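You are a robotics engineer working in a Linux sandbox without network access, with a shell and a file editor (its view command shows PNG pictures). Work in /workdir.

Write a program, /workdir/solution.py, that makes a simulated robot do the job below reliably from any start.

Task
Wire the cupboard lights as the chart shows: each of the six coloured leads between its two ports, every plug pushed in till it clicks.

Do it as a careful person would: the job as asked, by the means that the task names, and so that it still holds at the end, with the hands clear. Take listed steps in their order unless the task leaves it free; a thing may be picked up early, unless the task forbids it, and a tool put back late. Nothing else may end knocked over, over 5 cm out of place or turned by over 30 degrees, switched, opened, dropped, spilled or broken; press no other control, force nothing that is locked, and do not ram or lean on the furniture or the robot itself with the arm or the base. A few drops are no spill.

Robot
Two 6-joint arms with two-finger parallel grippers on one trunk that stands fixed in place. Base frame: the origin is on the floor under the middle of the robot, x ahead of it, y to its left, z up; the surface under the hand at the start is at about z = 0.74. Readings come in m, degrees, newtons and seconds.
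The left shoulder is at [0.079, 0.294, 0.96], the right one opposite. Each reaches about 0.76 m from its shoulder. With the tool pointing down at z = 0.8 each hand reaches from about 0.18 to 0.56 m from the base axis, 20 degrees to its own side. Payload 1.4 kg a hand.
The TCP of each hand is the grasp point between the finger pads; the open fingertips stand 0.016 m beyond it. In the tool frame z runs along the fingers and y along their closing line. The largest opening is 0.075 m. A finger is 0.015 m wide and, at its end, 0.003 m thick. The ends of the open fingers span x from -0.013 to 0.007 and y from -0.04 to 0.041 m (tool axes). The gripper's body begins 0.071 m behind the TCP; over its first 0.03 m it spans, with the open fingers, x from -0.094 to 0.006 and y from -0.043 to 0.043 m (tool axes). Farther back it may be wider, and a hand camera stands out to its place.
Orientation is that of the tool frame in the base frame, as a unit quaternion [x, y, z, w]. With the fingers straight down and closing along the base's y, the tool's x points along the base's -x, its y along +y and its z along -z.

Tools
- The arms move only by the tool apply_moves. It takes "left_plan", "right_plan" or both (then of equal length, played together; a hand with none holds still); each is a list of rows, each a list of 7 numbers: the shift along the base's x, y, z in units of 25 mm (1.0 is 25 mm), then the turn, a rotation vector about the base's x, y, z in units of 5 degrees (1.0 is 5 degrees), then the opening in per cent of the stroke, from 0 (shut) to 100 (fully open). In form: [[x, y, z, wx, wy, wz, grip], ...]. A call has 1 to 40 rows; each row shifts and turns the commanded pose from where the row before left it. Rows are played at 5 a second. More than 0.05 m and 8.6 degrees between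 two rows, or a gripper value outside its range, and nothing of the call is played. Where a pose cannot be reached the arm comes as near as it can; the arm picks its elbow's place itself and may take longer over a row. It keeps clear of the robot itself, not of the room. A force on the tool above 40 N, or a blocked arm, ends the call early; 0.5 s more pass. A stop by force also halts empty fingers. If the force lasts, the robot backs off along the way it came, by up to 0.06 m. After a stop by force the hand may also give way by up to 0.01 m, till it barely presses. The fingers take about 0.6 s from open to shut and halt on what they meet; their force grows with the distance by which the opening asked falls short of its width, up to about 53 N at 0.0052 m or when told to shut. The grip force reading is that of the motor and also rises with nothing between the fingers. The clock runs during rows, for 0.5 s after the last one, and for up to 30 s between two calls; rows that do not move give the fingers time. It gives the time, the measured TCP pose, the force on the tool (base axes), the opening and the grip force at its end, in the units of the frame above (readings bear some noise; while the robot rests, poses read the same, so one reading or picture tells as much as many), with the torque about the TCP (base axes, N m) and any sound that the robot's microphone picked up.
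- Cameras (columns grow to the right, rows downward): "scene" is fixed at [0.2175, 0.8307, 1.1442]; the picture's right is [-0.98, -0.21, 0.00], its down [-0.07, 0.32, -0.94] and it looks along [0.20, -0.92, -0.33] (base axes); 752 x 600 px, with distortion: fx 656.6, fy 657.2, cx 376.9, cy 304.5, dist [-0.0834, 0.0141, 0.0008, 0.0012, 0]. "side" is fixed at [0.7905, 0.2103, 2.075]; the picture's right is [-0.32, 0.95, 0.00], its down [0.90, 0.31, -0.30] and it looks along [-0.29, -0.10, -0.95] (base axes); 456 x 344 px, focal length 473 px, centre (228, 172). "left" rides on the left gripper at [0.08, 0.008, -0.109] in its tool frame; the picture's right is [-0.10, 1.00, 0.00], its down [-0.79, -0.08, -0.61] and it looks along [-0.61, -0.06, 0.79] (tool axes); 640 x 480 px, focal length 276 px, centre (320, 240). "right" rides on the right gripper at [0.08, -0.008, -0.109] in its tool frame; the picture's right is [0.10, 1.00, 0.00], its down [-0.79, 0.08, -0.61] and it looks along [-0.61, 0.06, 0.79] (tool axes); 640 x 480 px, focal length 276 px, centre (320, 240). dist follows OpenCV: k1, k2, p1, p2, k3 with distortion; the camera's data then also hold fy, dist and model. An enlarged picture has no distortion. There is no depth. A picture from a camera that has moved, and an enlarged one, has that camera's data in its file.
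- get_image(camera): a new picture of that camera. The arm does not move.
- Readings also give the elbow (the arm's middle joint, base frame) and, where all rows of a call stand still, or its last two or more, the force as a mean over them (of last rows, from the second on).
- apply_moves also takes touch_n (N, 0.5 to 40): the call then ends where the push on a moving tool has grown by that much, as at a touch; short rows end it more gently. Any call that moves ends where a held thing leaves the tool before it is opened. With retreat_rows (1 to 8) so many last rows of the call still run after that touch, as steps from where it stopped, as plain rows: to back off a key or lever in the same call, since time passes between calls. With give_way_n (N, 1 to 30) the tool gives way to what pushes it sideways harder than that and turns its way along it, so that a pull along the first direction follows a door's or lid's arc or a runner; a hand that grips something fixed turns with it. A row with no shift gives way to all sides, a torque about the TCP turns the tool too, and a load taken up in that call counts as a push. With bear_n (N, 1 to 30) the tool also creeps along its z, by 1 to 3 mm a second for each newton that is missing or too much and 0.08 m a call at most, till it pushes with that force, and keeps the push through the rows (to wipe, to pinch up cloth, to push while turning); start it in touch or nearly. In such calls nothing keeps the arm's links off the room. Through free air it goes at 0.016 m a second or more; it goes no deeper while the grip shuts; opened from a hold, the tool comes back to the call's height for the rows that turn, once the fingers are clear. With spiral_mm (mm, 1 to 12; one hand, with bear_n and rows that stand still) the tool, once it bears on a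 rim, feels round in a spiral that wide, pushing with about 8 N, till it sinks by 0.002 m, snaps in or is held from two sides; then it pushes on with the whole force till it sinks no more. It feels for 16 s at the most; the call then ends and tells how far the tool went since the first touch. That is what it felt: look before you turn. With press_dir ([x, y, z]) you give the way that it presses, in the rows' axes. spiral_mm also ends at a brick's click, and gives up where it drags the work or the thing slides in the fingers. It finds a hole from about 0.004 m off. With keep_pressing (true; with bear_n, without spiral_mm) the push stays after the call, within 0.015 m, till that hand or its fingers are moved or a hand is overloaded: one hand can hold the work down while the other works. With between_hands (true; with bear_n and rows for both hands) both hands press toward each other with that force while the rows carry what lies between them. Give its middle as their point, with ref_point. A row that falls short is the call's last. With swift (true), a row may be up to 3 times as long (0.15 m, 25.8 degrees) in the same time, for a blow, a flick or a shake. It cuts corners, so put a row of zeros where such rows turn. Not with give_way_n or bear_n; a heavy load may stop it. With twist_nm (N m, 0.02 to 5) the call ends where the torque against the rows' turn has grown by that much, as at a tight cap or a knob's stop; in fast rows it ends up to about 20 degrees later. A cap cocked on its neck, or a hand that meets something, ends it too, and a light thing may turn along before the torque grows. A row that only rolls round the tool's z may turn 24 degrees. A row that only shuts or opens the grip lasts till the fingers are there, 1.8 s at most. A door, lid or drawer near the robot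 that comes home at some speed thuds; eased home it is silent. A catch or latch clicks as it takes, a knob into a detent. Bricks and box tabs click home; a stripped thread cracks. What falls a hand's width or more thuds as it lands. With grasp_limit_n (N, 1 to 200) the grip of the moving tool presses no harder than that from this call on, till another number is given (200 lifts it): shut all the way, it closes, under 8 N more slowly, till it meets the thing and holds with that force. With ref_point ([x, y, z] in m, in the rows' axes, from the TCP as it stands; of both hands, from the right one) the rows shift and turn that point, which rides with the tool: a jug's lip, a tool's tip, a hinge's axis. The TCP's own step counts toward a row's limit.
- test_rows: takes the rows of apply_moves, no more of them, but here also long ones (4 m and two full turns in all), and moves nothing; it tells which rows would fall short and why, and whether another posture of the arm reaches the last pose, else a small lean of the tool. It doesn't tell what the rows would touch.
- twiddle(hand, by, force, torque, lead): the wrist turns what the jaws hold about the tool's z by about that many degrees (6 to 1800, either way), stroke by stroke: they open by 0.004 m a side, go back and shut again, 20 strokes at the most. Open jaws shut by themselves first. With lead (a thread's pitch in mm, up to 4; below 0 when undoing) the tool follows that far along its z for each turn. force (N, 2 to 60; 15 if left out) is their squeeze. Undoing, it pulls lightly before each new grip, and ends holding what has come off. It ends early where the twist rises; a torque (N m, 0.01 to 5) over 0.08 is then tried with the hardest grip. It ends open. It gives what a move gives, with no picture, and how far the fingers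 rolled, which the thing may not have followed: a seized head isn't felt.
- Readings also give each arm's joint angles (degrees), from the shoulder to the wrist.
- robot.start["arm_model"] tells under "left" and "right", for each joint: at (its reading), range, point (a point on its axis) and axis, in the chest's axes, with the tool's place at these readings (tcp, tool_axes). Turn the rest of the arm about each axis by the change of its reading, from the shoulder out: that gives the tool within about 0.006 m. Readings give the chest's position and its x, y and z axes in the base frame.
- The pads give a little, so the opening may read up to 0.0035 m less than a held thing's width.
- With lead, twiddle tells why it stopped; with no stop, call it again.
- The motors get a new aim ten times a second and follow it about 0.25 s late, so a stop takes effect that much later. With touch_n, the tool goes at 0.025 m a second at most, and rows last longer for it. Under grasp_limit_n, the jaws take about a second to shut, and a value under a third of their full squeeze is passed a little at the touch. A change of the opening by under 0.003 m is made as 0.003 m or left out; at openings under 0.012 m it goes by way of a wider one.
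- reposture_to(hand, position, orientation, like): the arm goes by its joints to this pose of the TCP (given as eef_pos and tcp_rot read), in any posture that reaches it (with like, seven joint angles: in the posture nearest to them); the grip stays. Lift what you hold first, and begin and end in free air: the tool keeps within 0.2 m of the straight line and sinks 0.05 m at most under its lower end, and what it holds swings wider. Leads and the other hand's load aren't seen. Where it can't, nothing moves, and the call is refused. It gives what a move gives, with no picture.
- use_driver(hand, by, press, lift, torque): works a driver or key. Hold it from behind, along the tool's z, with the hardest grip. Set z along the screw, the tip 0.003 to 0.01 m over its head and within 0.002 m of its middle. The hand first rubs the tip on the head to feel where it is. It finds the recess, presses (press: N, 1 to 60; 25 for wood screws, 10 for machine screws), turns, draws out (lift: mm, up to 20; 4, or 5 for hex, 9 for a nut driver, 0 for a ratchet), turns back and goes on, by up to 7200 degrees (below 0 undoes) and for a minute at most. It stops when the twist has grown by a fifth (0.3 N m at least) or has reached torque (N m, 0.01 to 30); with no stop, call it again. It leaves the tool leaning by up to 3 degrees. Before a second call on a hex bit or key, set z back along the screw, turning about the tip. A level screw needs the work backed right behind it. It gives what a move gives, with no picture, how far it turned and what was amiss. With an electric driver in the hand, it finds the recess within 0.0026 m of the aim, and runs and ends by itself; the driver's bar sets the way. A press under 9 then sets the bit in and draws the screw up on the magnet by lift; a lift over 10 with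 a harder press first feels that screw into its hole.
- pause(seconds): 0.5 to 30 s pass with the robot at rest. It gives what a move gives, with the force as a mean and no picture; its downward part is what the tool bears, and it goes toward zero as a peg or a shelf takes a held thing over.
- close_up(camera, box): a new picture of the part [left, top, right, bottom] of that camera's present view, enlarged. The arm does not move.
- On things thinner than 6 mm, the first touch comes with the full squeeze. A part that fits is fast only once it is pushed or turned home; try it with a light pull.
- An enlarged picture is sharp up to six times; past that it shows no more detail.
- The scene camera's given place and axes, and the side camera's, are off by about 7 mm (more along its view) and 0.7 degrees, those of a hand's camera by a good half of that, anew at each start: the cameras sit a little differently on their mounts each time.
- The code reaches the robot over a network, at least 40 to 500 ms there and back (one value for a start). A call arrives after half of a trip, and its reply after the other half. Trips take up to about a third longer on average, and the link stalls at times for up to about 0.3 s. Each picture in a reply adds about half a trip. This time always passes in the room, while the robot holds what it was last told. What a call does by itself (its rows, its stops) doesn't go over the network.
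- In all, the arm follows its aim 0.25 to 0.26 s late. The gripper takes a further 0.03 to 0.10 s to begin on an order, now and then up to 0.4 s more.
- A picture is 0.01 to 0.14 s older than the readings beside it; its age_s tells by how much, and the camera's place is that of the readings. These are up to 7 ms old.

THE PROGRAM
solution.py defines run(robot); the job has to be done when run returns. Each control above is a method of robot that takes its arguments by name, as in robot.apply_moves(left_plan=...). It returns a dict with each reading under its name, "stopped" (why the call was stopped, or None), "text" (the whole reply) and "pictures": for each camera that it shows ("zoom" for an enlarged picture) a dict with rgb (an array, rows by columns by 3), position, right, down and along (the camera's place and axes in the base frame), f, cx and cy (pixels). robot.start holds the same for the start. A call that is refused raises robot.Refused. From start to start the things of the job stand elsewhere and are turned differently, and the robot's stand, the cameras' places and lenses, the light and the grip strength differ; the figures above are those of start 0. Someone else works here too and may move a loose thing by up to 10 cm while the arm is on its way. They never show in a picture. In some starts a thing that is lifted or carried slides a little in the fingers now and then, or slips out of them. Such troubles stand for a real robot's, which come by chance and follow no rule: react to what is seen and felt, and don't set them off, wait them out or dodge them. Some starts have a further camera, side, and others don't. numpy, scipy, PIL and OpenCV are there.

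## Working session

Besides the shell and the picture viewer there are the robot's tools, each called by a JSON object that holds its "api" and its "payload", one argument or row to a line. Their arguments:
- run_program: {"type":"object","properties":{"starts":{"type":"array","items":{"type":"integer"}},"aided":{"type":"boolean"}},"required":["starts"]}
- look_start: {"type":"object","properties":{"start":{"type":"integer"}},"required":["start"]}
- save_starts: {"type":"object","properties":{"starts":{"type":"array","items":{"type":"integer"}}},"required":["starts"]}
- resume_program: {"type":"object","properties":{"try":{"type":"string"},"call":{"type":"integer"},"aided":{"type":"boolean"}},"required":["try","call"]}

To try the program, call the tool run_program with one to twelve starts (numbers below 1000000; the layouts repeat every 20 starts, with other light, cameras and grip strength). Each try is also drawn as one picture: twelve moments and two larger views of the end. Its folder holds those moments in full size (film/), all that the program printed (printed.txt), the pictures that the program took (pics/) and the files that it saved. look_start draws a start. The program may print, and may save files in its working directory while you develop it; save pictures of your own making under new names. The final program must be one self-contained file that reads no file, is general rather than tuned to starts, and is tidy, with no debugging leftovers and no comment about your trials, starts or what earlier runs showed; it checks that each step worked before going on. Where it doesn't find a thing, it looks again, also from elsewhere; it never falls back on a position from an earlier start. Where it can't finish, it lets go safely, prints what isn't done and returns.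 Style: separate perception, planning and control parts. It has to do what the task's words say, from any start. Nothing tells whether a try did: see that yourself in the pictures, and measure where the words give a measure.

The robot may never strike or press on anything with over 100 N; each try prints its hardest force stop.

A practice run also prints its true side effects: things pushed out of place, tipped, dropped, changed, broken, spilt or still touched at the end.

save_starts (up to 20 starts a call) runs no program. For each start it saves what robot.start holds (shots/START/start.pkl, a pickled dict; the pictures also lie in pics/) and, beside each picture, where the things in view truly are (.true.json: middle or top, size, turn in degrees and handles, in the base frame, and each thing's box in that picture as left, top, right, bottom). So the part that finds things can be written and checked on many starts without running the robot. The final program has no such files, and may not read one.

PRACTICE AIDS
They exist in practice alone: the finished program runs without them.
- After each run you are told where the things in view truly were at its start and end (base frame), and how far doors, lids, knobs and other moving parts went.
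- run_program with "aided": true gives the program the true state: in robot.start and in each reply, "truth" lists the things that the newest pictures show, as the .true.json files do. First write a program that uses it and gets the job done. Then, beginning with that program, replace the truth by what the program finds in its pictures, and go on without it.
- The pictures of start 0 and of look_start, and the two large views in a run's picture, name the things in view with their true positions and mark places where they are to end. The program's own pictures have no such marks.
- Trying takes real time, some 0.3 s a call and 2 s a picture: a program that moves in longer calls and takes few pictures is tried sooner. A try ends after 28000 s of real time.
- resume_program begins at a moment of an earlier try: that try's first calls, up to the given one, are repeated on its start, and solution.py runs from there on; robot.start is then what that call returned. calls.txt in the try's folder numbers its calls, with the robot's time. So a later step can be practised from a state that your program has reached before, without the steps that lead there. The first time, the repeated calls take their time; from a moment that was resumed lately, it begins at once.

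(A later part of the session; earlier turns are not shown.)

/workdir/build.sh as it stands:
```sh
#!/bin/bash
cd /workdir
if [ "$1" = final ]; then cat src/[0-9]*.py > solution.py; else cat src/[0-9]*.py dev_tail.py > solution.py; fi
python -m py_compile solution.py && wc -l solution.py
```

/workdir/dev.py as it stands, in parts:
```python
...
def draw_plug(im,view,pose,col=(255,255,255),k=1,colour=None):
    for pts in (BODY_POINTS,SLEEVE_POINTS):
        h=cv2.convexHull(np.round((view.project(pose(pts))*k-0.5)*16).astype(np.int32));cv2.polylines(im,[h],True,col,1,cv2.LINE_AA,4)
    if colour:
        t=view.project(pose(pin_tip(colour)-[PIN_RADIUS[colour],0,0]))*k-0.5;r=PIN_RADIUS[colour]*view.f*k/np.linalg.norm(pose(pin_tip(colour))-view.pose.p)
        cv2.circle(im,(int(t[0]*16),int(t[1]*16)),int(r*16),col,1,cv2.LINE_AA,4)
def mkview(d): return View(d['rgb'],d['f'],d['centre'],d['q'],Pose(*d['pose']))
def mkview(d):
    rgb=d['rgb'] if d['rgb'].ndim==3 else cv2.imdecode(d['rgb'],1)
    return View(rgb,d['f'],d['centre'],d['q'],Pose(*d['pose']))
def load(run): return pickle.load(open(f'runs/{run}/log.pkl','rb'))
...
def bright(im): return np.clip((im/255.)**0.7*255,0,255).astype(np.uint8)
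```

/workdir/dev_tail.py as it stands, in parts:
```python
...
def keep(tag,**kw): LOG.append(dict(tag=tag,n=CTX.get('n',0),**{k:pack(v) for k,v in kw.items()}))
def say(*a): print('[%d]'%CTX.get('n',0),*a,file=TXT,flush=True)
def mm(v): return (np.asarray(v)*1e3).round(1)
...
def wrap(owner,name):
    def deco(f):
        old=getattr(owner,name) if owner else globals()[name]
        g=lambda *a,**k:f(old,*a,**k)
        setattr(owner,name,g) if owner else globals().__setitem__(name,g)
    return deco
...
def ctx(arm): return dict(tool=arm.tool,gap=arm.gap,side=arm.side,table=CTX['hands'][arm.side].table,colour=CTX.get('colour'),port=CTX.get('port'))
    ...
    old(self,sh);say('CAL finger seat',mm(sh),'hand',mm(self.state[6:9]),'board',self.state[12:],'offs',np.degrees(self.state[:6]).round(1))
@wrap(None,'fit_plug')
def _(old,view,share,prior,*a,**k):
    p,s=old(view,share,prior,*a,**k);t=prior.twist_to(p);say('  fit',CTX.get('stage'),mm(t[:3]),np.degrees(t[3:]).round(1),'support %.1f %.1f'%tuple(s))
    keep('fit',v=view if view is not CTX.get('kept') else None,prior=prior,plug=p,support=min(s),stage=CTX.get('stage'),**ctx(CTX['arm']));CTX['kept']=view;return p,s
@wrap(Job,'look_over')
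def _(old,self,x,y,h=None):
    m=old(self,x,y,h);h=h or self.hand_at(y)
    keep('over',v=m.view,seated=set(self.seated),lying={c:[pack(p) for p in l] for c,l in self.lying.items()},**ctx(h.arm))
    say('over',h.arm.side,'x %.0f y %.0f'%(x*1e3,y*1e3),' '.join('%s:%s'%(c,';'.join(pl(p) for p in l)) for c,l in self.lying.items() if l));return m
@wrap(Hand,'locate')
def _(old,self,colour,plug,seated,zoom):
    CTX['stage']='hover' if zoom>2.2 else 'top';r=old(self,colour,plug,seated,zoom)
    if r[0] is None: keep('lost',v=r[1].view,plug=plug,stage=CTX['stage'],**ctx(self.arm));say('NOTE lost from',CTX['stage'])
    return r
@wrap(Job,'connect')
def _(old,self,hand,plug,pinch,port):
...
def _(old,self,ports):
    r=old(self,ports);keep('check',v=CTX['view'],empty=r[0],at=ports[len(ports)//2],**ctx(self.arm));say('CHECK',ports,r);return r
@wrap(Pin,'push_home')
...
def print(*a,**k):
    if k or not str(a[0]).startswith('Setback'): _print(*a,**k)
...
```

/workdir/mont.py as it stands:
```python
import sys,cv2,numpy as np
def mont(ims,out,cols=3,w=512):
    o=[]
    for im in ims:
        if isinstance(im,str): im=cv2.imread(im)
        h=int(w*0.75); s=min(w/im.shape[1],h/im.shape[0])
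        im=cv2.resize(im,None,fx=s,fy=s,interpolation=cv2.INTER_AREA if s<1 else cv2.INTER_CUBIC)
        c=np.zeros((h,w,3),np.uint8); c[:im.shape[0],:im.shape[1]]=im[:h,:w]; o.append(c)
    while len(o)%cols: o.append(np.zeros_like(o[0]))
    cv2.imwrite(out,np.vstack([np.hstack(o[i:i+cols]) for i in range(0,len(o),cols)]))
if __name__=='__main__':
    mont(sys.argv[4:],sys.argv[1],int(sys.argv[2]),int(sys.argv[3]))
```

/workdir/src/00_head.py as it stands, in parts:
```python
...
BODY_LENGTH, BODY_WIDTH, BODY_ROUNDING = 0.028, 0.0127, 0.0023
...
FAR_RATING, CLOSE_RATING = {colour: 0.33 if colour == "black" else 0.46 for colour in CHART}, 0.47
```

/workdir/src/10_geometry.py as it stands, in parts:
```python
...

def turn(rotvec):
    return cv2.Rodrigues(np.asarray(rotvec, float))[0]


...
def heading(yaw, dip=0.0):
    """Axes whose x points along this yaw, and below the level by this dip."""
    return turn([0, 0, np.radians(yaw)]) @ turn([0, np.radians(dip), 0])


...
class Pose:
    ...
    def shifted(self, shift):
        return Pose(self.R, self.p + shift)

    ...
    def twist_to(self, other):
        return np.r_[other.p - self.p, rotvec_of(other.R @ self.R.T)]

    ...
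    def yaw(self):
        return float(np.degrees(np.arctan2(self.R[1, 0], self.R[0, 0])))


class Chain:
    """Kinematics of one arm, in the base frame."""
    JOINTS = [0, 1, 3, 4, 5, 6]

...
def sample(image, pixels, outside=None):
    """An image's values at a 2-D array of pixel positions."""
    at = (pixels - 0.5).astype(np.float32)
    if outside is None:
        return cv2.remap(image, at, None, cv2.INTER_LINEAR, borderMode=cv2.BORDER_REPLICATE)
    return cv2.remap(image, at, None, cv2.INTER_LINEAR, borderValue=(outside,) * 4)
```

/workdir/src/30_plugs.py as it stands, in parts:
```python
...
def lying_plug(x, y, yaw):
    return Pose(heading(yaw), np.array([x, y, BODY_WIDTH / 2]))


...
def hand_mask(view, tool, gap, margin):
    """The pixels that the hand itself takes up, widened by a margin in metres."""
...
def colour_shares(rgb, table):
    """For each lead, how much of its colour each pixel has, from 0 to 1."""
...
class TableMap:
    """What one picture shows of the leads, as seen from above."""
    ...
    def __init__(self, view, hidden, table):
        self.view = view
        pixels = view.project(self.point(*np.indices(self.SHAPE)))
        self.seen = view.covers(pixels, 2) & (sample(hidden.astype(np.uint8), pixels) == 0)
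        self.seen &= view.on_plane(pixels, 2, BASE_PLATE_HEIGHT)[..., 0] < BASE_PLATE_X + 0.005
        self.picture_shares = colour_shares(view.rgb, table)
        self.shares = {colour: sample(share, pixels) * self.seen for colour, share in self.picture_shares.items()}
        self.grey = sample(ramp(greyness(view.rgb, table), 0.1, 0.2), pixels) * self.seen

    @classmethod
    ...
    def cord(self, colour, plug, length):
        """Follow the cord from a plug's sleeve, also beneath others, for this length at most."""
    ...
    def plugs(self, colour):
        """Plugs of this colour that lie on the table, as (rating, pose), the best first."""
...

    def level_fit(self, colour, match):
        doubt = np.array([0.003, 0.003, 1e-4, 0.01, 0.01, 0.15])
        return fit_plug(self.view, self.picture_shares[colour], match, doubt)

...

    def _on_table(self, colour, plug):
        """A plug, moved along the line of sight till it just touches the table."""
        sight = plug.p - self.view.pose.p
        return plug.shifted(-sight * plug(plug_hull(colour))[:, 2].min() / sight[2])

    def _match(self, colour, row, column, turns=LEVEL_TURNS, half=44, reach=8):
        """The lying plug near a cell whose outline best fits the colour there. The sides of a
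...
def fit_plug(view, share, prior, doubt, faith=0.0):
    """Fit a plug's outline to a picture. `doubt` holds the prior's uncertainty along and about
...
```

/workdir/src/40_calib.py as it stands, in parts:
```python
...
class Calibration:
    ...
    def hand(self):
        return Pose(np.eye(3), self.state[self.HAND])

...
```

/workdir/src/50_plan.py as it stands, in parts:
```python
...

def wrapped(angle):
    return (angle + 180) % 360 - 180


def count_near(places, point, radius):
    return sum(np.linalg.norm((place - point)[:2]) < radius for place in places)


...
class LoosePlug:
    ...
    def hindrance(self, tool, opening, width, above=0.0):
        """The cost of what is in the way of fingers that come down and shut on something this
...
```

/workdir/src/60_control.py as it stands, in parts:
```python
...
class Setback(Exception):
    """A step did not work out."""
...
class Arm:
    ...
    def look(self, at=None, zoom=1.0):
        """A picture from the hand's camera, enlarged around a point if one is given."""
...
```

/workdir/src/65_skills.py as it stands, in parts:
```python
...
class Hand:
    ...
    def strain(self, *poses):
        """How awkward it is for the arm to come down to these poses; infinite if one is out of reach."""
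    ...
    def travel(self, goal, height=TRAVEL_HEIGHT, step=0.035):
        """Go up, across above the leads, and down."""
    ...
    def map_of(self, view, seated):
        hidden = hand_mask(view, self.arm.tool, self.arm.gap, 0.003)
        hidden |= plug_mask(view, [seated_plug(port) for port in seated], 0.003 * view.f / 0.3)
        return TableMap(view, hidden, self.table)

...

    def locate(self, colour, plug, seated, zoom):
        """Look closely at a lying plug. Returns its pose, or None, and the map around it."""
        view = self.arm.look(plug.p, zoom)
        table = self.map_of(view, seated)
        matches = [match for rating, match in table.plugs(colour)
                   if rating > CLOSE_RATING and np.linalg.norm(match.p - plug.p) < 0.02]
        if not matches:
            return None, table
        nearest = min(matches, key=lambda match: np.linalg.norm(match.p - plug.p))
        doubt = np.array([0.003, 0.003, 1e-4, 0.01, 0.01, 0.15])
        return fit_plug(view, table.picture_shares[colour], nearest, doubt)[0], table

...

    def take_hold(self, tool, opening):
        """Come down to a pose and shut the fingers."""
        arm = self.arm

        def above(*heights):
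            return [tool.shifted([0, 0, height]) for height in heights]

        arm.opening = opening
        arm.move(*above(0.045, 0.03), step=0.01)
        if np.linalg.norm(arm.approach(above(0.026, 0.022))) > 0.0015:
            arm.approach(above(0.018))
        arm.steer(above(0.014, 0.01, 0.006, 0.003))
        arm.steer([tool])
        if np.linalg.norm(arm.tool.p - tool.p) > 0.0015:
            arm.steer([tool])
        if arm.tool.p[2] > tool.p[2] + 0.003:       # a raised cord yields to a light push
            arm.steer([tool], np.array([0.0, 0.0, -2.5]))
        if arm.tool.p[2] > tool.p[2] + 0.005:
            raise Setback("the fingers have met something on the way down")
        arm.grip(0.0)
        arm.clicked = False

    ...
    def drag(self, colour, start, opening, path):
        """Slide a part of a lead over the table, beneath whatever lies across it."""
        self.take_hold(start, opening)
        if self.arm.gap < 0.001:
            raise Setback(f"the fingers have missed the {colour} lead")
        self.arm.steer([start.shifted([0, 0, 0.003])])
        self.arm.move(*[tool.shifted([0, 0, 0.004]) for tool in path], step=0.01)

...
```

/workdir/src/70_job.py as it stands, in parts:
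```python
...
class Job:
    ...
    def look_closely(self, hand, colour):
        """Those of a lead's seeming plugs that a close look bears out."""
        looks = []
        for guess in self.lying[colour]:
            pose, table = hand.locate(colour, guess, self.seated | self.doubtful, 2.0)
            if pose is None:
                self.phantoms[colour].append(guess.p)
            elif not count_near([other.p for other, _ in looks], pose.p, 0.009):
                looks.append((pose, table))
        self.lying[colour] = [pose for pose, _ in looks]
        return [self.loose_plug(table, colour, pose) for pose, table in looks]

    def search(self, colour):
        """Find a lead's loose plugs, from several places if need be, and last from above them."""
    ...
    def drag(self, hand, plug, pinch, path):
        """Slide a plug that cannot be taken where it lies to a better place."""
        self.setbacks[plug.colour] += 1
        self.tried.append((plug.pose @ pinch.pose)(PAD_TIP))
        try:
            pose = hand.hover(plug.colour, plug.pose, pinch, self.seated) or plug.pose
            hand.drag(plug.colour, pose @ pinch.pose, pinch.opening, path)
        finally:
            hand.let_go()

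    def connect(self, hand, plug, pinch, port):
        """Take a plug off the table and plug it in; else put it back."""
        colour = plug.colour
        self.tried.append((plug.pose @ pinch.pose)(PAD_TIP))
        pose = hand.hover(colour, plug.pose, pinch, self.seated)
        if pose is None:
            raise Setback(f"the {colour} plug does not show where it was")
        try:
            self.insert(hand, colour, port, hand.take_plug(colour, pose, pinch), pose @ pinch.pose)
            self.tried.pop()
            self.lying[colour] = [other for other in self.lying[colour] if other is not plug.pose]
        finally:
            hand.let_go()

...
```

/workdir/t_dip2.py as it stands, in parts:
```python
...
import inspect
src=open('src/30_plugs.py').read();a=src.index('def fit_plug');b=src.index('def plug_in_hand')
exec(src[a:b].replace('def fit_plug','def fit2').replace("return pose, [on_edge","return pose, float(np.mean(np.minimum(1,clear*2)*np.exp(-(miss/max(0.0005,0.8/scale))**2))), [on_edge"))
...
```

```bash
cd /workdir && cat > t_lat.py <<'E'
import re,glob,numpy as np
T=[]
for path in sorted(glob.glob('runs/01[678]_*/log.txt')):
    cur=None
    for l in open(path):
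        m=re.search(r'push +(-?[\d.]+) tip \[([^\]]*)\]',l)
        if m:
            p=float(m[1]);t=np.array(m[2].split(),float)
            if p==3: cur=dict(run=path.split('/')[1],n=l.split(']')[0],m=t,p={},ok=False);T.append(cur)
            elif p>3 and cur: cur['p'][p]=t
            elif p<=0: cur=None
        elif 'SEATED' in l and cur: cur['ok']=True;cur=None
ok=[t for t in T if t['ok']];bad=[t for t in T if not t['ok']]
print(len(ok),len(bad))
lat=lambda v:np.hypot(v[1],v[2])
for name,S in(('ok',ok),('bad',bad)):
    print(name,'m lat',np.percentile([lat(t['m']) for t in S],[5,25,50,75,95,99,100]).round(1))
    for p in(12,16,20):
        print(name,p,np.percentile([lat(t['p'][p]) for t in S if p in t['p']],[5,25,50,75,95,99,100]).round(1),'adv',np.percentile([t['p'][p][0]-t['m'][0] for t in S if p in t['p']],[0,1,5,25,50,75,95,100]).round(1))
for t in ok:
    if 16 in t['p'] and (t['p'][16][0]-t['m'][0]<0.3 or lat(t['p'][16])>2.8): print('ok',t['run'],t['n'],t['m'],[v.tolist() for v in t['p'].values()])
for t in bad:
    if t['run'] not in('018_start16','018_start19'): print('bad',t['run'],t['n'],t['m'],[v.tolist() for v in t['p'].values()])
E
python t_lat.py
```

```text
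331 59
ok m lat [ 0.7  1.2  1.6  2.   2.4  3.3 12.3]
ok 12 [0.3 0.7 1.  1.5 2.2 2.6 3.8] adv [-5.2 -0.1  0.2  1.1  1.7  2.6  4.1  6.9]
ok 16 [0.3 0.7 1.1 1.5 2.1 2.5 3.8] adv [-0.2  0.   0.6  1.7  2.8  4.8  6.3  9.6]
ok 20 [0.3 0.8 1.2 1.6 2.1 2.6 3.5] adv [0.7 1.  1.4 2.9 4.5 6.  8.5 9.7]
bad m lat [ 0.8  1.3  2.7  5.6 20.8 31.6 31.8]
bad 12 [1.4 2.9 4.2 5.1 6.2 6.5 6.6] adv [-3.2 -3.1 -2.6 -1.7 -1.1 -0.7 -0.4 -0.4]
bad 16 [ 0.3  0.9  1.8  4.8 19.2 30.6 31.4] adv [-10.8  -9.9  -7.4  -1.6  -0.7   0.4   1.4   3.3]
bad 20 [1.6 3.5 4.8 5.5 6.3 6.5 6.6] adv [-8.4 -8.  -5.6 -2.1 -1.4 -0.8 -0.1  0.3]
ok 016_start0 [68 [ 6.3 -1.1  0. ] [[5.9, -0.4, -0.4], [5.8, 0.5, -0.4], [6.1, 1.0, -0.4], [6.6, 1.1, -0.3], [6.6, 1.5, -0.3], [7.4, 1.4, -0.3], [7.7, 1.3, -0.1], [10.7, 1.5, -0.3]]
ok 016_start0 [724 [4.3 1.1 0. ] [[3.6, -0.6, -0.2], [4.1, 0.2, -0.4], [4.5, -1.0, 0.1], [4.8, -0.8, -0.0], [5.4, -0.9, -0.4], [6.2, -1.0, -0.1], [6.5, -1.2, 0.1], [9.9, -1.3, -0.0]]
ok 016_start11 [138 [ 5.9 -1.4  1. ] [[5.3, 0.7, 0.3], [5.4, 1.0, 0.3], [6.0, 1.6, 0.5], [6.4, 1.3, 0.1], [7.1, 1.1, 0.1], [7.8, 1.4, 0.3], [10.9, 1.8, 0.4]]
ok 016_start11 [502 [ 6.9 -2.   0.8] [[6.3, 0.3, 0.3], [6.8, 0.1, 0.4], [6.9, 1.0, 0.2], [7.2, 1.2, 0.1], [8.3, 1.1, 0.5], [11.6, 1.6, 0.5]]
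ok 016_start5 [295 [ 3.3 -1.3  1.1] [[2.2, 0.6, 0.5], [2.6, 0.7, 0.5], [3.4, 0.9, 0.3], [4.0, 0.4, 0.7], [4.3, 0.8, 0.7], [4.7, 1.0, 0.8], [5.3, 0.9, 0.7], [9.3, 0.9, 1.4]]
ok 016_start5 [396 [4.9 1.  3.6] [[5.9, -1.1, 3.0], [6.3, -1.2, 3.2], [6.9, -1.2, 3.2], [7.4, -1.2, 3.2], [8.1, -1.2, 3.2], [8.9, -1.1, 3.3], [9.9, -1.2, 2.9]]
ok 016_start5 [427 [5.7 2.  1.5] [[4.7, -0.1, 1.4], [5.0, -0.3, 1.5], [5.6, -0.5, 0.9], [6.7, -0.3, 1.3], [7.5, -0.3, 1.2], [10.1, -0.5, 1.3]]
ok 016_start8 [208 [ 6.1 -1.8  0.7] [[5.1, 0.5, 0.0], [5.3, 0.8, 0.2], [6.1, 0.6, 0.1], [7.2, 0.4, 0.3], [7.2, 0.6, 0.4], [7.9, 0.5, 0.2], [8.2, 0.4, 0.3], [11.9, 0.8, 0.2]]
ok 016_start8 [334 [ 7.2 -1.3  0.8] [[5.9, 0.3, 0.3], [6.2, 0.6, 0.4], [7.3, 0.9, 0.4], [7.7, 1.2, 0.5], [11.5, 1.2, 0.4]]
ok 017_start12 [265 [3.8 0.5 1. ] [[4.1, -1.5, 0.9], [4.0, -2.0, 1.1], [4.5, -2.0, 1.3], [5.4, -1.8, 0.7], [8.7, -1.8, 0.6]]
ok 018_start1012 [93 [ 2.  -0.5  3.2] [[5.0, -2.3, 3.0], [7.0, -2.6, 2.8], [9.6, -2.5, 2.4]]
ok 018_start18 [255 [4.9 1.4 1.3] [[5.3, -1.5, 0.9], [5.1, -2.2, 0.5], [5.9, -1.8, 0.7], [6.3, -2.2, 0.6], [8.3, -2.3, 0.6], [9.7, -2.7, 0.7]]
bad 016_start0 [225 [3.7 1.  0.9] [[2.9, -1.3, 0.4], [3.5, -0.9, -0.0], [3.9, -1.3, 0.3], [4.6, -1.2, 0.4], [5.1, -0.7, 0.4], [5.6, -0.9, 0.4], [6.0, -1.8, 0.5], [8.2, -1.8, 0.4]]
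bad 016_start11 [68 [4.9 0.6 0.5] [[4.4, 1.3, 0.1], [5.4, 1.1, 0.3], [7.9, 0.8, 0.5], [9.5, 0.6, 0.1], [9.6, 2.1, 0.2], [10.2, 0.6, 0.2], [10.7, 0.5, 0.3], [12.8, 2.2, 0.0]]
bad 016_start11 [284 [2.5 2.1 0.2] [[2.0, 0.8, -0.0], [2.3, 0.5, 0.1], [3.3, 1.6, -0.1], [3.9, -0.1, -0.1], [4.6, 0.6, -0.0], [5.1, 0.9, -0.1], [5.4, -0.2, -0.1], [5.6, 0.0, 0.1]]
bad 016_start11 [372 [-8.6  1.   1.1] [[-9.1, 0.9, 0.7], [-9.1, 0.6, 0.7], [-9.1, 0.6, 0.5]]
bad 016_start11 [386 [-8.7 -0.7  1.2] [[-9.6, -0.1, 0.5], [-9.4, -1.1, 0.7], [-9.4, -0.8, 0.4]]
bad 016_start11 [401 [-8.4 -0.1  1.4] [[-8.9, -1.0, 0.4], [-9.1, -0.3, 0.1], [-9.1, -0.3, 0.1]]
bad 016_start11 [470 [ 4.2 -0.4  0.7] [[3.9, -0.4, 0.1], [4.5, 0.1, 0.2], [7.5, 0.5, -0.0], [8.5, 0.3, 0.2], [9.0, 0.6, 0.2], [9.8, -0.2, 0.1], [9.9, 0.4, 0.1]]
bad 016_start11 [615 [ 5.2 -0.7  1.6] [[5.0, 0.7, 0.6], [5.0, 1.2, 0.1], [5.9, 0.0, 0.4], [6.9, 1.3, 0.7], [7.5, 0.2, 0.5], [7.7, -0.5, 0.2], [10.3, 1.7, 0.5]]
bad 016_start11 [859 [4.7 0.3 0.3] [[3.9, -0.5, -0.1], [5.0, 0.2, -0.3], [5.2, -0.2, -0.2], [7.5, -0.6, -0.1], [9.0, -0.9, -0.2], [9.5, -0.2, 0.2], [10.3, -0.4, -0.3], [10.5, -0.2, -0.1]]
bad 016_start3 [67 [ 1.8 -0.5 -0.8] [[1.1, -1.1, -1.5], [0.6, -0.2, -2.3], [1.1, -1.0, -1.8]]
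bad 016_start3 [187 [ 3.2 -0.6  1. ] [[3.3, -1.2, 0.1], [3.5, -0.3, 0.5], [4.0, -0.1, 0.4], [5.0, -0.2, 0.4], [5.7, -1.0, 0.8], [6.2, -0.9, 0.5], [6.4, 0.5, 0.5], [6.8, 0.3, 0.2]]
bad 016_start3 [208 [3.6 0.4 1.2] [[3.4, -1.0, 1.0], [3.7, 0.3, 1.0], [4.3, 0.9, 0.9], [5.5, -1.1, 1.3], [6.0, 1.0, 0.5], [6.2, 0.5, 1.0], [6.6, 0.7, 0.9], [7.1, 1.2, 1.1]]
bad 016_start3 [406 [4.6 1.3 1.5] [[3.5, -1.2, 0.6], [3.8, -0.9, 0.8], [5.3, -0.1, 0.5], [5.4, -0.4, 0.7], [5.6, -1.2, 0.7], [7.0, -0.2, 0.8], [7.1, -0.5, 0.5], [8.2, -1.6, 1.1]]
bad 016_start3 [540 [2.8 0.6 0.9] [[2.9, 0.2, 0.7], [3.3, 0.1, 0.5], [4.4, 0.1, 0.5], [4.4, -1.2, 0.6], [4.6, -1.0, 0.4], [5.6, -0.3, 0.2], [6.1, 0.6, 0.5], [6.2, -1.0, 0.5]]
bad 016_start3 [597 [3.3 1.  1.4] [[3.2, 1.3, 1.1], [3.8, 1.9, 0.4], [3.9, 0.2, 1.0], [5.1, 1.4, 0.8], [5.1, 0.7, 0.9], [5.6, 1.9, 1.2], [5.9, 1.5, 1.3], [6.1, 0.1, 1.1]]
bad 016_start5 [141 [ 2.7 -0.3  1.2] [[2.4, 0.5, 0.9], [2.5, 0.5, 0.9], [2.9, 0.5, 0.9], [3.8, -0.3, 0.7], [4.4, 0.5, 1.0], [5.1, 0.8, 1.0], [5.5, 0.3, 1.2]]
bad 016_start5 [345 [ -2.1  -0.3 -20. ] [[-2.9, -1.1, -19.7], [-3.6, -2.1, -19.1], [-3.5, -1.4, -18.2]]
bad 016_start5 [501 [ 3.5 -1.2  0.8] [[3.2, -0.5, 0.5], [3.5, -1.1, 0.5], [3.7, 1.0, 0.3], [4.1, 0.5, 0.4], [4.8, -0.6, 0.5], [5.4, -0.2, 0.6], [6.3, -0.4, 0.6], [7.4, -1.1, 1.0]]
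bad 016_start5 [551 [ 3.  -0.1  0.9] [[2.6, -0.4, 0.5], [2.6, -1.4, 0.3], [3.7, -0.8, 0.3], [4.6, 0.4, 0.6], [4.6, -1.8, 0.7], [5.0, -1.6, 0.6], [5.4, -1.1, 0.5], [5.7, -1.4, 0.5]]
bad 016_start5 [571 [3.6 1.3 0.8] [[2.9, 0.3, 0.5], [3.1, 0.2, 0.6], [3.5, -0.1, 0.3], [3.9, -0.3, 0.4], [4.7, -0.4, 0.6], [5.3, 1.5, 0.6], [5.8, -0.3, 0.6], [6.0, -0.1, 0.7]]
bad 016_start6 [127 [ 4.4 -0.1  0.7] [[4.2, 0.1, 0.5], [5.1, 0.3, 0.2], [5.8, 1.2, 0.2], [6.0, 0.7, 0.1], [6.4, 0.2, 0.3], [6.9, 0.2, 0.3], [8.2, -0.0, 0.3]]
bad 016_start6 [346 [-30.6  31.1  -4.8] [[-35.6, 30.7, -6.6], [-38.7, 30.8, -7.4], [-39.2, 30.7, -6.7]]
bad 016_start6 [360 [-28.9  31.4  -5.3] [[-31.9, 30.9, -7.3], [-35.6, 32.3, -6.6], [-39.7, 29.3, -6.6]]
bad 016_start6 [375 [-24.2  27.3  -4.2] [[-27.3, 27.8, -5.8], [-29.8, 27.6, -5.5], [-33.5, 27.8, -4.4]]
bad 016_start6 [593 [2.8 0.5 0.8] [[2.8, 0.7, 0.4], [3.0, -0.9, 0.2], [3.6, 0.1, 0.3], [4.2, -0.7, 0.3], [4.7, -0.4, 0.3], [5.3, -0.8, 0.2], [5.8, -0.2, 0.2]]
bad 016_start8 [68 [ 1.2  0.2 -0.5] [[0.4, -0.8, -1.2], [0.2, -1.6, -1.1], [0.5, -0.1, -1.2]]
bad 016_start8 [143 [ 4.1 -1.1  0.6] [[3.8, -0.8, 0.3], [4.9, -0.1, 0.3], [5.1, -0.1, 0.3], [6.5, -0.1, 0.3], [6.8, -0.9, 0.2], [7.3, 0.3, -0.1], [7.8, -1.0, 0.4], [8.0, -0.5, 0.6]]
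bad 016_start8 [189 [ 5.4 -1.3  0.8] [[4.5, 0.5, 0.4], [4.9, 0.9, 0.4], [5.9, 0.6, 0.3], [6.4, 1.3, 0.5], [7.1, -0.3, 0.0], [7.0, 1.0, 0.5], [7.1, 1.0, 0.2], [7.5, 1.0, 0.3]]
bad 016_start8 [266 [ 4.1 -1.2  1.5] [[3.8, -0.2, 0.8], [4.2, 0.3, 0.8], [4.4, 0.3, 0.8], [5.3, -0.1, 0.7], [6.0, -0.3, 0.5], [6.3, -0.1, 0.6], [6.8, 0.3, 0.8], [7.1, 0.0, 0.9]]
bad 016_start8 [285 [ 4.3 -1.6  1.4] [[3.2, 0.7, 0.7], [3.5, -0.5, 0.7], [3.3, 1.0, 0.3], [4.1, 1.0, 0.7], [5.5, 0.2, 0.5], [6.3, -0.5, 0.8], [6.5, 0.4, 0.7], [6.9, 0.7, 0.8]]
bad 018_start3333 [267 [ 2.8  0.2 -1.2] [[1.6, -1.4, -1.1], [1.4, -1.4, -0.5]]
bad 018_start3333 [280 [ 4.7  1.3 -0.3] [[3.3, -0.0, -0.8], [3.2, -0.6, -0.8], [2.5, 1.4, -2.5], [3.0, 0.2, -1.6], [3.4, -0.4, -2.1], [2.5, 1.6, -3.0]]
bad 018_start999985 [286 [ 7.8 -0.6  2.1] [[7.2, 1.3, 1.4], [7.5, 1.5, 1.3], [8.1, 1.1, 1.1], [8.2, 1.3, 1.0], [8.4, 1.0, 0.9], [8.4, 1.5, 1.0]]
```

```bash
cd /workdir && python - <<'E'
p='src/30_plugs.py';s=open(p).read()
a=s.index('    def level_fit');b=s.index('    def _on_table')
s=s[:a]+'''    def plug_near(self, colour, guess):
        """The exact pose of a plug that lies level near a guess, as a fit, or None."""
        matches = [match for rating, match in self.plugs(colour)
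                   if rating > CLOSE_RATING and np.linalg.norm(match.p - guess.p) < 0.02]
        if not matches:
            return None
        nearest = min(matches, key=lambda match: np.linalg.norm(match.p - guess.p))
        return fit_plug(self.view, self.silhouettes[colour], nearest, np.array([0.003, 0.003, 1e-4, 0.01, 0.01, 0.15]))

    def tilted_plug_near(self, colour, guess):
        """The best fit of a plug that is propped up: its cord or its nose may rest on another cord."""
        cell, doubt, fits = np.round(self.cell(guess.p)), np.array([0.003, 0.003, 0.003, 0.15, 0.12, 0.15]), []
        for dip, roll in ((-10, 0), (6, 0), *itertools.product((14, 23, 32, 41), (-30, 0, 30))):
            turns = [heading(guess.yaw + aside, dip) @ turn([np.radians(roll), 0, 0]) for aside in range(-24, 25, 8)]
            _, match = self._match(colour, *cell, turns, reach=14)
            fits.append(fit_plug(self.view, self.silhouettes[colour], match, doubt))
        best = max(fits, key=lambda fit: fit.support - 0.003 * abs(fit.pose.dip))
        best.pose = Pose(heading(best.pose.yaw, best.pose.dip), self._on_table(colour, best.pose).p)
        return best

    def posture(self, colour, guess):
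        """The pose, level or tilted, of a plug that is seen closely from behind, or None."""
        level, tilted = self.plug_near(colour, guess), self.tilted_plug_near(colour, guess)
        if level and abs(wrapped(level.pose.yaw - guess.yaw)) > 25:
            level = None
        if tilted.support > max(0.58, level.support + 0.13 if level else 0.0):
            return tilted.pose
        return level and level.pose

'''+s[b:]
s=s.replace('''        self.picture_shares = colour_shares(view.rgb, table)
        self.shares = {colour: sample(share, pixels) * self.seen for colour, share in self.picture_shares.items()}
''','''        shares = colour_shares(view.rgb, table)
        self.shares = {colour: sample(share, pixels) * self.seen for colour, share in shares.items()}
        self.silhouettes = dict(shares, black=np.minimum(2.5 * shares["black"], 1))     # also its mirroring sides
''')
open(p,'w').write(s)
p='src/10_geometry.py';s=open(p).read()
s=s.replace('''        return float(np.degrees(np.arctan2(self.R[1, 0], self.R[0, 0])))
''','''        return float(np.degrees(np.arctan2(self.R[1, 0], self.R[0, 0])))

    @property
    def dip(self):
        return float(np.degrees(np.arctan2(-self.R[2, 0], np.hypot(*self.R[:2, 0]))))
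''')
s=s.replace('''def turn(rotvec):''','''def wrapped(angle):
    return (angle + 180) % 360 - 180


def turn(rotvec):''')
open(p,'w').write(s)
p='src/50_plan.py';s=open(p).read()
s=s.replace('''def wrapped(angle):
    return (angle + 180) % 360 - 180


''','')
open(p,'w').write(s)
p='src/65_skills.py';s=open(p).read()
a=s.index('    def locate(');b=s.index('    def take_hold')
s=s[:a]+'''    def close_map(self, point, zoom, seated):
        return self.map_of(self.arm.look(point, zoom), seated)

    def hover(self, colour, plug, pinch, seated):
        """Go to just above a lying plug. Returns its pose as seen from there, or None."""
        self.arm.opening = 0.034
        self.travel((plug @ pinch.pose).shifted([0, 0, 0.05]))
        return self.close_map(plug.p, 2.5, seated).posture(colour, plug)

'''+s[b:]
open(p,'w').write(s)
p='src/70_job.py';s=open(p).read()
s=s.replace('''            pose, table = hand.locate(colour, guess, self.seated | self.doubtful, 2.0)
            if pose is None:
                self.phantoms[colour].append(guess.p)
            elif not count_near([other.p for other, _ in looks], pose.p, 0.009):
                looks.append((pose, table))
''','''            table = hand.close_map(guess.p, 2.0, self.seated | self.doubtful)
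            fit = table.plug_near(colour, guess)
            if fit is None:
                self.phantoms[colour].append(guess.p)
            elif not count_near([other.p for other, _ in looks], fit.pose.p, 0.009):
                looks.append((fit.pose, table))
''')
s=s.replace('''            hand.drag(plug.colour, pose @ pinch.pose, pinch.opening, path)
''','''            hand.drag(plug.colour, lying_plug(*pose.p[:2], pose.yaw) @ pinch.pose, pinch.opening, path)
''')
s=s.replace('''            raise Setback(f"the {colour} plug does not show where it was")
''','''            raise Setback(f"the {colour} plug does not show where it was")
        if plug.hindrance(pose @ pinch.pose, pinch.opening, BODY_WIDTH) + hand.strain(pose @ pinch.pose) == np.inf:
            raise Setback(f"the {colour} plug cannot be taken as it lies")
''')
open(p,'w').write(s)
p='dev_tail.py';s=open(p).read()
a=s.index("@wrap(None,'fit_plug')");b=s.index("@wrap(Job,'look_over')")
s=s[:a]+'''@wrap(None,'fit_plug')
def _(old,view,share,prior,*a,**k):
    f=old(view,share,prior,*a,**k);p,s=f.pose,f.end_supports;t=prior.twist_to(p)
    if CTX.get('stage')=='posture': return f
    say('  fit',CTX.get('stage'),mm(t[:3]),np.degrees(t[3:]).round(1),'support %.1f %.1f'%tuple(s))
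    keep('fit',v=view if view is not CTX.get('kept') else None,prior=prior,plug=p,support=min(s),stage=CTX.get('stage'),**ctx(CTX['arm']));CTX['kept']=view;return f
@wrap(TableMap,'posture')
def _(old,self,colour,guess):
    CTX['stage']='posture';p=old(self,colour,guess);CTX['stage']='hover'
    keep('fit' if p else 'lost',v=self.view,prior=guess,plug=p or guess,stage='hover',**ctx(CTX['arm']))
    if p is None: say('NOTE lost from hover')
    elif abs(p.dip)>3: say('NOTE dip %.0f'%p.dip)
    return p
'''+s[b:]
a=s.index("@wrap(Hand,'locate')");b=s.index("@wrap(Job,'connect')")
s=s[:a]+'''@wrap(TableMap,'plug_near')
def _(old,self,colour,guess):
    if CTX.get('stage')=='posture': return old(self,colour,guess)
    CTX['stage']='top';r=old(self,colour,guess)
    if r is None: keep('lost',v=self.view,plug=guess,stage='top',**ctx(CTX['arm']));say('NOTE lost from top')
    return r
'''+s[b:]
s=s.replace("    r=old(self,ports);keep('check'","    CTX['stage']='check';r=old(self,ports);keep('check'")
open(p,'w').write(s)
E
cat > t_dip4.py <<'E'
from dev import *
from multiprocessing import Pool
def one(run):
    out=[];tops=[]
    for r in load(run):
        if r['tag']=='over': tops=[]
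        if r['tag']=='fit' and r['stage']=='top': tops.append(Pose(*r['plug']))
        if r['tag'] in('fit','lost') and r['stage']=='hover' and r.get('v') is not None and tops:
            v=mkview(r['v']);tool=Pose(*r['tool']);t=TableMap(v,hand_mask(v,tool,r['gap'],0.003),r['table']);c=r['colour']
            g=min(tops,key=lambda p:np.linalg.norm(p.p-r['plug'][1]));tops=[]
            t0=time.time();p=t.posture(c,g);old=Pose(*r['plug'])
            if p is None or abs(p.dip)>3 or r['tag']=='lost' or np.linalg.norm(p.p-old.p)>0.0012:
                f=t.plug_near(c,g);q=t.tilted_plug_near(c,g)
                out.append('%s %d %s %s flat %.2f tilt %.2f %.0f -> '%(run,r['n'],r['tag'],c,f.support if f else -1,q.support,q.pose.dip)+('None' if p is None else 'dip %.0f dyaw %.0f %s'%(p.dip,wrapped(p.yaw-g.yaw),((p.p-old.p)*1e3).round())))
    return out
if __name__=='__main__':
    runs=[p.split('/')[1] for p in sorted(glob.glob('runs/01[678]_*/log.pkl'))]
    with Pool(2) as P: print('\n'.join(sum(P.map(one,runs),[])))
E
time python t_dip4.py
```

```text
016_start0 152 fit yellow flat 0.77 tilt 0.92 3 -> dip 3 dyaw -2 [-1. -1.  1.]
016_start0 506 lost black flat -1.00 tilt 0.29 12 -> None
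016_start0 519 fit black flat -1.00 tilt 0.20 33 -> None
016_start0 534 fit black flat 0.53 tilt 0.52 2 -> dip -0 dyaw 17 [ 1. -1. -0.]
016_start0 695 fit blue flat 0.69 tilt 0.93 5 -> dip 5 dyaw 0 [ 8. -3.  1.]
016_start11 91 fit yellow flat 0.65 tilt 0.89 3 -> dip 3 dyaw -1 [-1. -1.  1.]
016_start11 357 fit black flat 0.76 tilt 0.77 0 -> dip -0 dyaw -10 [7. 7. 0.]
016_start11 420 fit black flat 0.61 tilt 0.59 5 -> dip 0 dyaw -0 [ 3. -4. -0.]
016_start11 436 fit black flat 0.71 tilt 0.73 0 -> dip -0 dyaw -0 [1. 0. 0.]
016_start11 562 fit green flat 0.70 tilt 0.88 4 -> dip 4 dyaw 1 [-0. -0.  1.]
016_start11 761 lost black flat -1.00 tilt 0.31 6 -> None
016_start11 766 lost black flat -1.00 tilt 0.41 18 -> None
016_start11 771 fit black flat -1.00 tilt 0.28 4 -> None
016_start11 802 fit black flat 0.74 tilt 0.69 -5 -> dip -5 dyaw 1 [-0.  1.  1.]
016_start11 823 fit black flat 0.45 tilt 0.60 7 -> dip 7 dyaw 4 [-0.  1.  1.]
016_start5 441 fit black flat -1.00 tilt 0.82 1 -> dip 1 dyaw -8 [15.  5.  1.]
016_start5 448 lost black flat -1.00 tilt 0.29 30 -> None
016_start5 466 lost black flat -1.00 tilt 0.40 11 -> None
016_start5 472 lost black flat -1.00 tilt 0.36 41 -> None
016_start5 479 lost black flat -1.00 tilt 0.45 11 -> None
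016_start5 653 lost black flat -1.00 tilt 0.41 3 -> None
016_start5 668 lost black flat -1.00 tilt 0.31 -7 -> None
016_start5 678 lost black flat -1.00 tilt 0.25 13 -> None
016_start5 684 lost black flat -1.00 tilt 0.34 19 -> None
016_start5 690 lost black flat -1.00 tilt 0.37 23 -> None
016_start5 704 lost black flat -1.00 tilt 0.30 14 -> None
016_start5 719 fit black flat -1.00 tilt 0.36 17 -> None
016_start5 725 lost black flat -1.00 tilt 0.34 -1 -> None
016_start5 747 lost black flat -1.00 tilt 0.31 12 -> None
016_start8 90 lost black flat 0.62 tilt 0.62 2 -> dip 0 dyaw 9 [16. -6. -0.]
016_start8 419 fit red flat 0.77 tilt 0.90 5 -> dip 5 dyaw -2 [-0. -0.  1.]
017_start10 252 fit black flat 0.27 tilt 0.53 1 -> dip -0 dyaw 3 [-2. -1. -0.]
017_start12 281 fit blue flat 0.58 tilt 0.92 10 -> dip 10 dyaw -2 [6. 1. 2.]
017_start13 261 fit black flat 0.58 tilt 0.72 6 -> dip 6 dyaw -5 [4. 3. 1.]
017_start13 276 fit black flat 0.60 tilt 0.78 6 -> dip 6 dyaw -3 [0. 0. 1.]
017_start13 354 fit purple flat 0.61 tilt 0.91 4 -> dip 4 dyaw 0 [0. 0. 1.]
017_start14 154 lost red flat -1.00 tilt 0.73 1 -> dip 1 dyaw -1 [-1. -1.  0.]
017_start14 306 fit yellow flat 0.73 tilt 0.91 1 -> dip 1 dyaw 3 [5. 4. 0.]
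017_start14 321 fit yellow flat 0.77 tilt 0.91 1 -> dip 1 dyaw 1 [5. 4. 0.]
017_start14 336 fit yellow flat 0.75 tilt 0.90 1 -> dip 1 dyaw 1 [2. 2. 0.]
017_start14 402 fit yellow flat 0.80 tilt 0.88 1 -> dip -0 dyaw 0 [5. 4. 0.]
017_start15 252 lost red flat -1.00 tilt 0.73 1 -> dip 1 dyaw 1 [ 0. 26.  0.]
017_start2 265 fit yellow flat 0.77 tilt 0.86 -0 -> dip -0 dyaw 4 [7. 7. 0.]
017_start4 234 fit red flat 0.82 tilt 0.97 4 -> dip 4 dyaw -2 [-0. -0.  1.]
017_start4 248 fit red flat 0.77 tilt 0.97 6 -> dip 6 dyaw -2 [-0. -0.  1.]
017_start4 266 fit red flat 0.58 tilt 0.95 2 -> dip 2 dyaw -0 [ 0. -2.  0.]
017_start4 281 fit red flat 0.56 tilt 0.93 2 -> dip 2 dyaw -1 [ 0. -2.  0.]
017_start4 296 fit red flat 0.52 tilt 0.95 1 -> dip 1 dyaw 0 [ 0. -2.  0.]
017_start7 255 lost red flat 0.62 tilt 0.70 1 -> dip -0 dyaw -1 [-2. -1. -0.]
017_start9 370 fit yellow flat 0.79 tilt 0.89 1 -> dip -0 dyaw 3 [5. 4. 0.]
017_start9 383 fit yellow flat 0.73 tilt 0.90 1 -> dip 1 dyaw 1 [5. 4. 0.]
017_start9 396 fit yellow flat 0.78 tilt 0.88 2 -> dip -0 dyaw 2 [5. 4. 0.]
017_start9 409 fit yellow flat 0.82 tilt 0.84 0 -> dip -0 dyaw 1 [ 3.  3. -0.]
017_start9 425 fit yellow flat 0.76 tilt 0.90 4 -> dip 4 dyaw -0 [-1. -0.  1.]
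018_start1012 330 fit blue flat 0.34 tilt 0.79 12 -> dip 12 dyaw -1 [-8. -3.  3.]
018_start16 187 fit blue flat 0.30 tilt 0.71 18 -> dip 18 dyaw 12 [1. 2. 4.]
018_start16 210 fit blue flat 0.40 tilt 0.76 29 -> dip 29 dyaw 10 [-1.  4.  8.]
018_start16 226 fit blue flat 0.46 tilt 0.74 27 -> dip 27 dyaw 7 [-1.  3.  7.]
018_start16 301 fit blue flat 0.25 tilt 0.74 30 -> dip 30 dyaw 4 [-2.  2.  8.]
018_start16 371 fit blue flat 0.23 tilt 0.83 34 -> dip 34 dyaw 12 [-1.  5.  9.]
018_start16 387 fit blue flat 0.30 tilt 0.77 27 -> dip 27 dyaw 1 [-2. -1.  7.]
018_start16 671 fit blue flat 0.27 tilt 0.71 24 -> dip 24 dyaw -3 [-2. -2.  6.]
018_start16 700 fit blue flat 0.32 tilt 0.70 20 -> dip 20 dyaw -4 [-3. -3.  5.]
018_start16 720 lost blue flat -1.00 tilt 0.70 20 -> dip 20 dyaw -3 [-0.  4.  4.]
018_start16 740 fit blue flat 0.33 tilt 0.72 20 -> dip 20 dyaw -3 [-2. -3.  4.]
018_start16 760 fit blue flat 0.17 tilt 0.61 20 -> dip 20 dyaw -3 [-2. -3.  4.]
018_start16 779 fit blue flat 0.38 tilt 0.55 -17 -> None
018_start16 805 lost blue flat -1.00 tilt 0.78 21 -> dip 21 dyaw -7 [-3.  6.  5.]
018_start16 822 fit blue flat 0.32 tilt 0.87 19 -> dip 19 dyaw 7 [-6. -4.  4.]
018_start17 236 fit yellow flat 0.76 tilt 0.90 3 -> dip 3 dyaw 1 [-1. -0.  1.]
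018_start18 104 fit yellow flat 0.77 tilt 0.92 3 -> dip 3 dyaw 0 [-1. -0.  1.]
018_start19 319 fit yellow flat 0.44 tilt 0.84 13 -> dip 13 dyaw 4 [-2. -0.  3.]
018_start19 336 fit yellow flat 0.25 tilt 0.92 16 -> dip 16 dyaw 1 [-5. -1.  4.]
018_start19 354 fit yellow flat 0.34 tilt 0.80 32 -> dip 32 dyaw -2 [-2. -4.  9.]
018_start19 425 fit yellow flat 0.38 tilt 0.77 33 -> dip 33 dyaw -4 [-3. -5.  9.]
018_start19 493 fit yellow flat 0.28 tilt 0.76 34 -> dip 34 dyaw -4 [-4. -5.  9.]
018_start19 563 fit yellow flat 0.31 tilt 0.80 33 -> dip 33 dyaw -3 [-2. -4.  9.]
018_start19 688 fit yellow flat 0.36 tilt 0.76 36 -> dip 36 dyaw -4 [-7. -6. 10.]
018_start19 758 fit yellow flat 0.38 tilt 0.92 33 -> dip 33 dyaw -1 [-15.   7.   9.]
018_start19 776 lost yellow flat -1.00 tilt 0.93 36 -> dip 36 dyaw 2 [-5. -3. 10.]
018_start19 792 fit yellow flat 0.25 tilt 0.74 29 -> dip 29 dyaw 11 [-1.  4.  8.]
018_start19 808 fit yellow flat 0.45 tilt 0.88 17 -> dip 17 dyaw 5 [-1. -0.  3.]
018_start19 825 fit yellow flat 0.47 tilt 0.93 16 -> dip 16 dyaw 5 [-0. -0.  3.]
018_start19 841 fit yellow flat 0.36 tilt 0.92 14 -> dip 14 dyaw 5 [-1. -3.  3.]
018_start19 857 fit yellow flat 0.45 tilt 0.89 15 -> dip 15 dyaw -0 [-0. -0.  3.]
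018_start19 873 fit yellow flat 0.29 tilt 0.90 -0 -> dip -0 dyaw -0 [-2. -2.  1.]
018_start19 889 fit yellow flat 0.55 tilt 0.90 -3 -> dip -3 dyaw 1 [-5. -1.  2.]
018_start2024 221 fit red flat 0.74 tilt 0.90 5 -> dip 5 dyaw -2 [-0. -0.  1.]
018_start3333 237 fit black flat 0.58 tilt 0.77 6 -> dip 6 dyaw -3 [-2. -2.  1.]
018_start3333 252 fit black flat 0.74 tilt 0.90 5 -> dip 5 dyaw -3 [0. 0. 1.]
018_start3333 380 fit purple flat 0.63 tilt 0.91 8 -> dip 8 dyaw 2 [ 0. -0.  2.]
018_start999985 270 fit blue flat 0.62 tilt 0.96 11 -> dip 11 dyaw -2 [-1. -0.  2.]
real	2m13.866s
user	4m20.827s
sys	0m3.601s
```

```bash
cd /workdir && cat > t_dip5.py <<'E'
from dev import *
ims=[]
for arg in sys.argv[1:]:
    run,ns=arg.split(':');L=load(run);tops=[]
    for r in L:
        if r['tag']=='over': tops=[]
        if r['tag']=='fit' and r['stage']=='top': tops.append(Pose(*r['plug']))
        if r['tag'] in('fit','lost') and r['stage']=='hover' and r.get('v') is not None and str(r['n']) in ns.split(','):
            v=mkview(r['v']);tool=Pose(*r['tool']);t=TableMap(v,hand_mask(v,tool,r['gap'],0.003),r['table']);c=r['colour']
            g=min(tops,key=lambda p:np.linalg.norm(p.p-r['plug'][1]));p=t.posture(c,g);im=bright(v.rgb[...,::-1]).copy()
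            draw_plug(im,v,g,(255,255,255));draw_plug(im,v,Pose(*r['plug']),(0,255,0))
            if p: draw_plug(im,v,p,(0,0,255))
            cv2.putText(im,'%s %d'%(run[9:],r['n']),(2,24),0,.9,(255,255,255),2);ims.append(im)
mont(ims,'v/l.png',4,480)
E
python t_dip5.py 017_start14:306,154 017_start9:370 017_start2:265 016_start0:695 017_start12:281 016_start5:441 017_start15:252 016_start11:357 017_start13:261 018_start1012:330 016_start8:90
```

```text
(no output)
```

View /workdir/v/l.png

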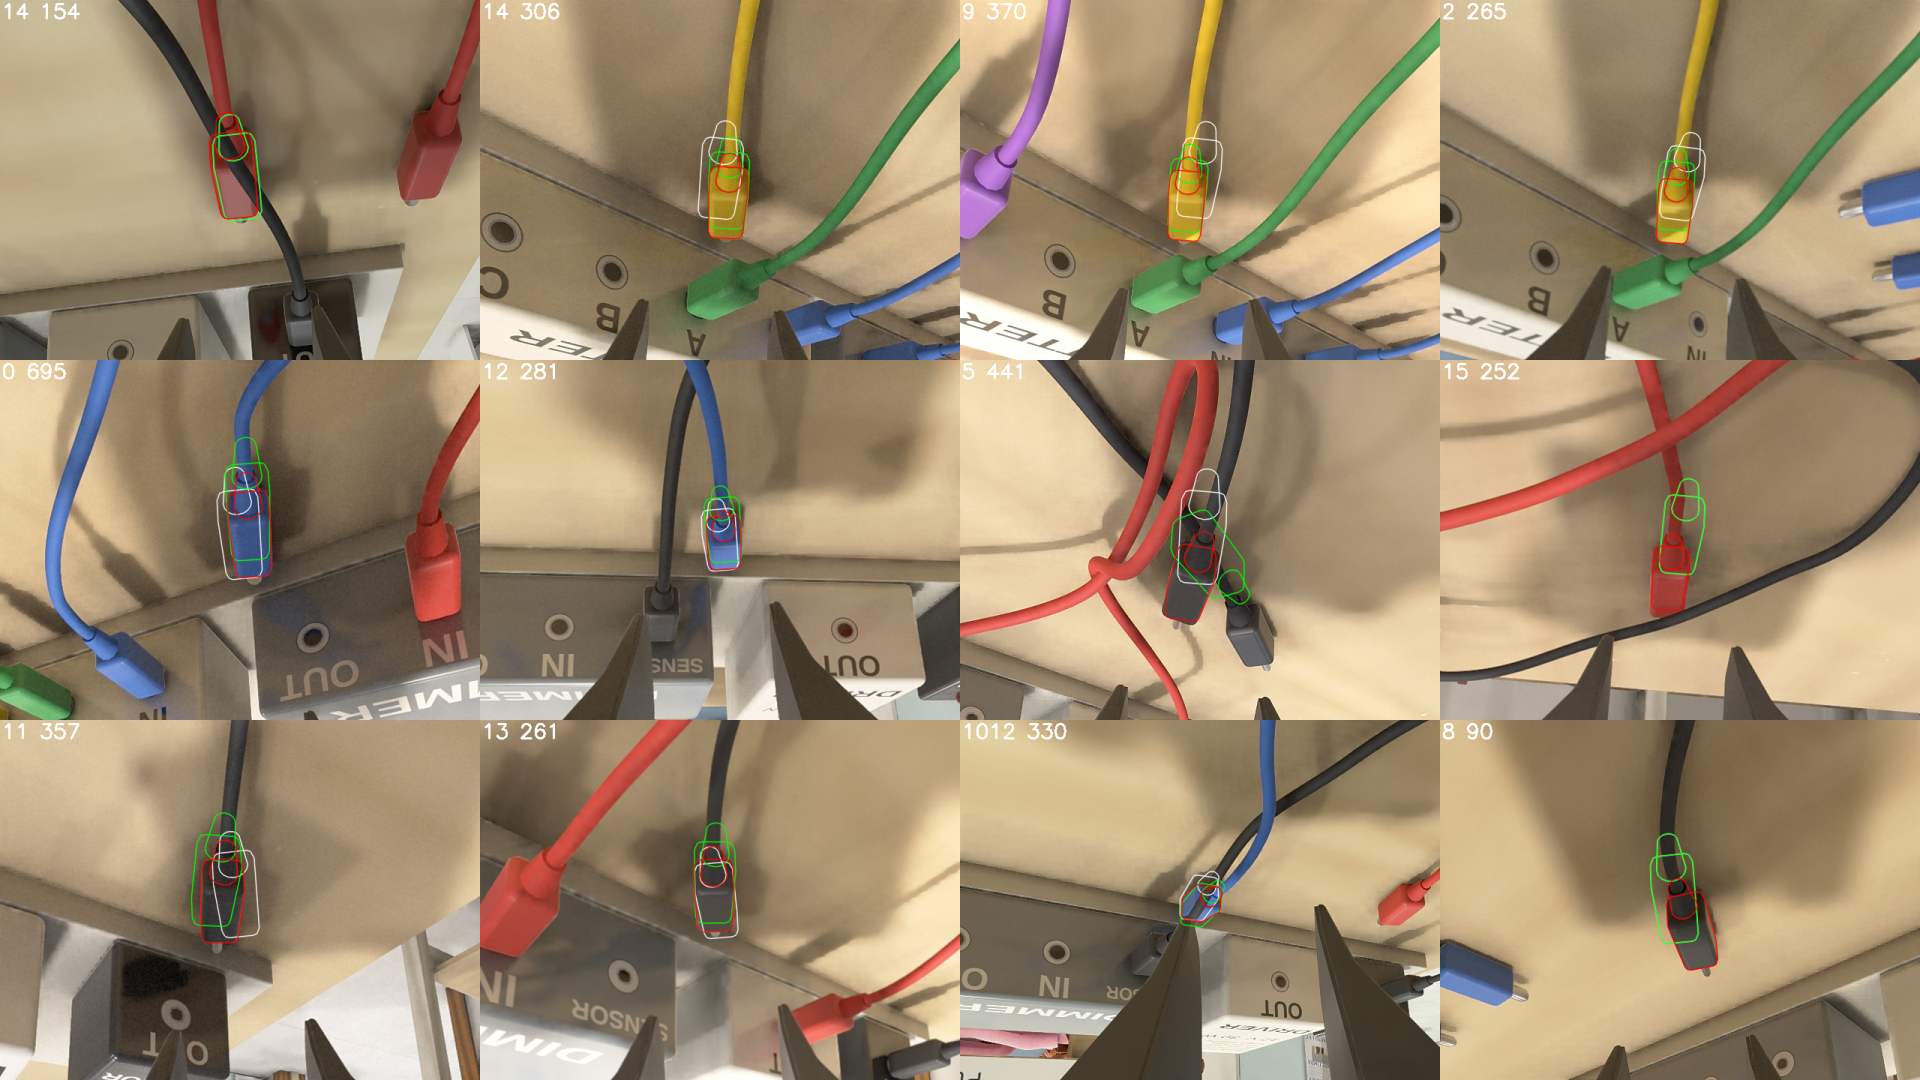

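```bash
cd /workdir && ./build.sh
```

```text
1836 solution.py
```

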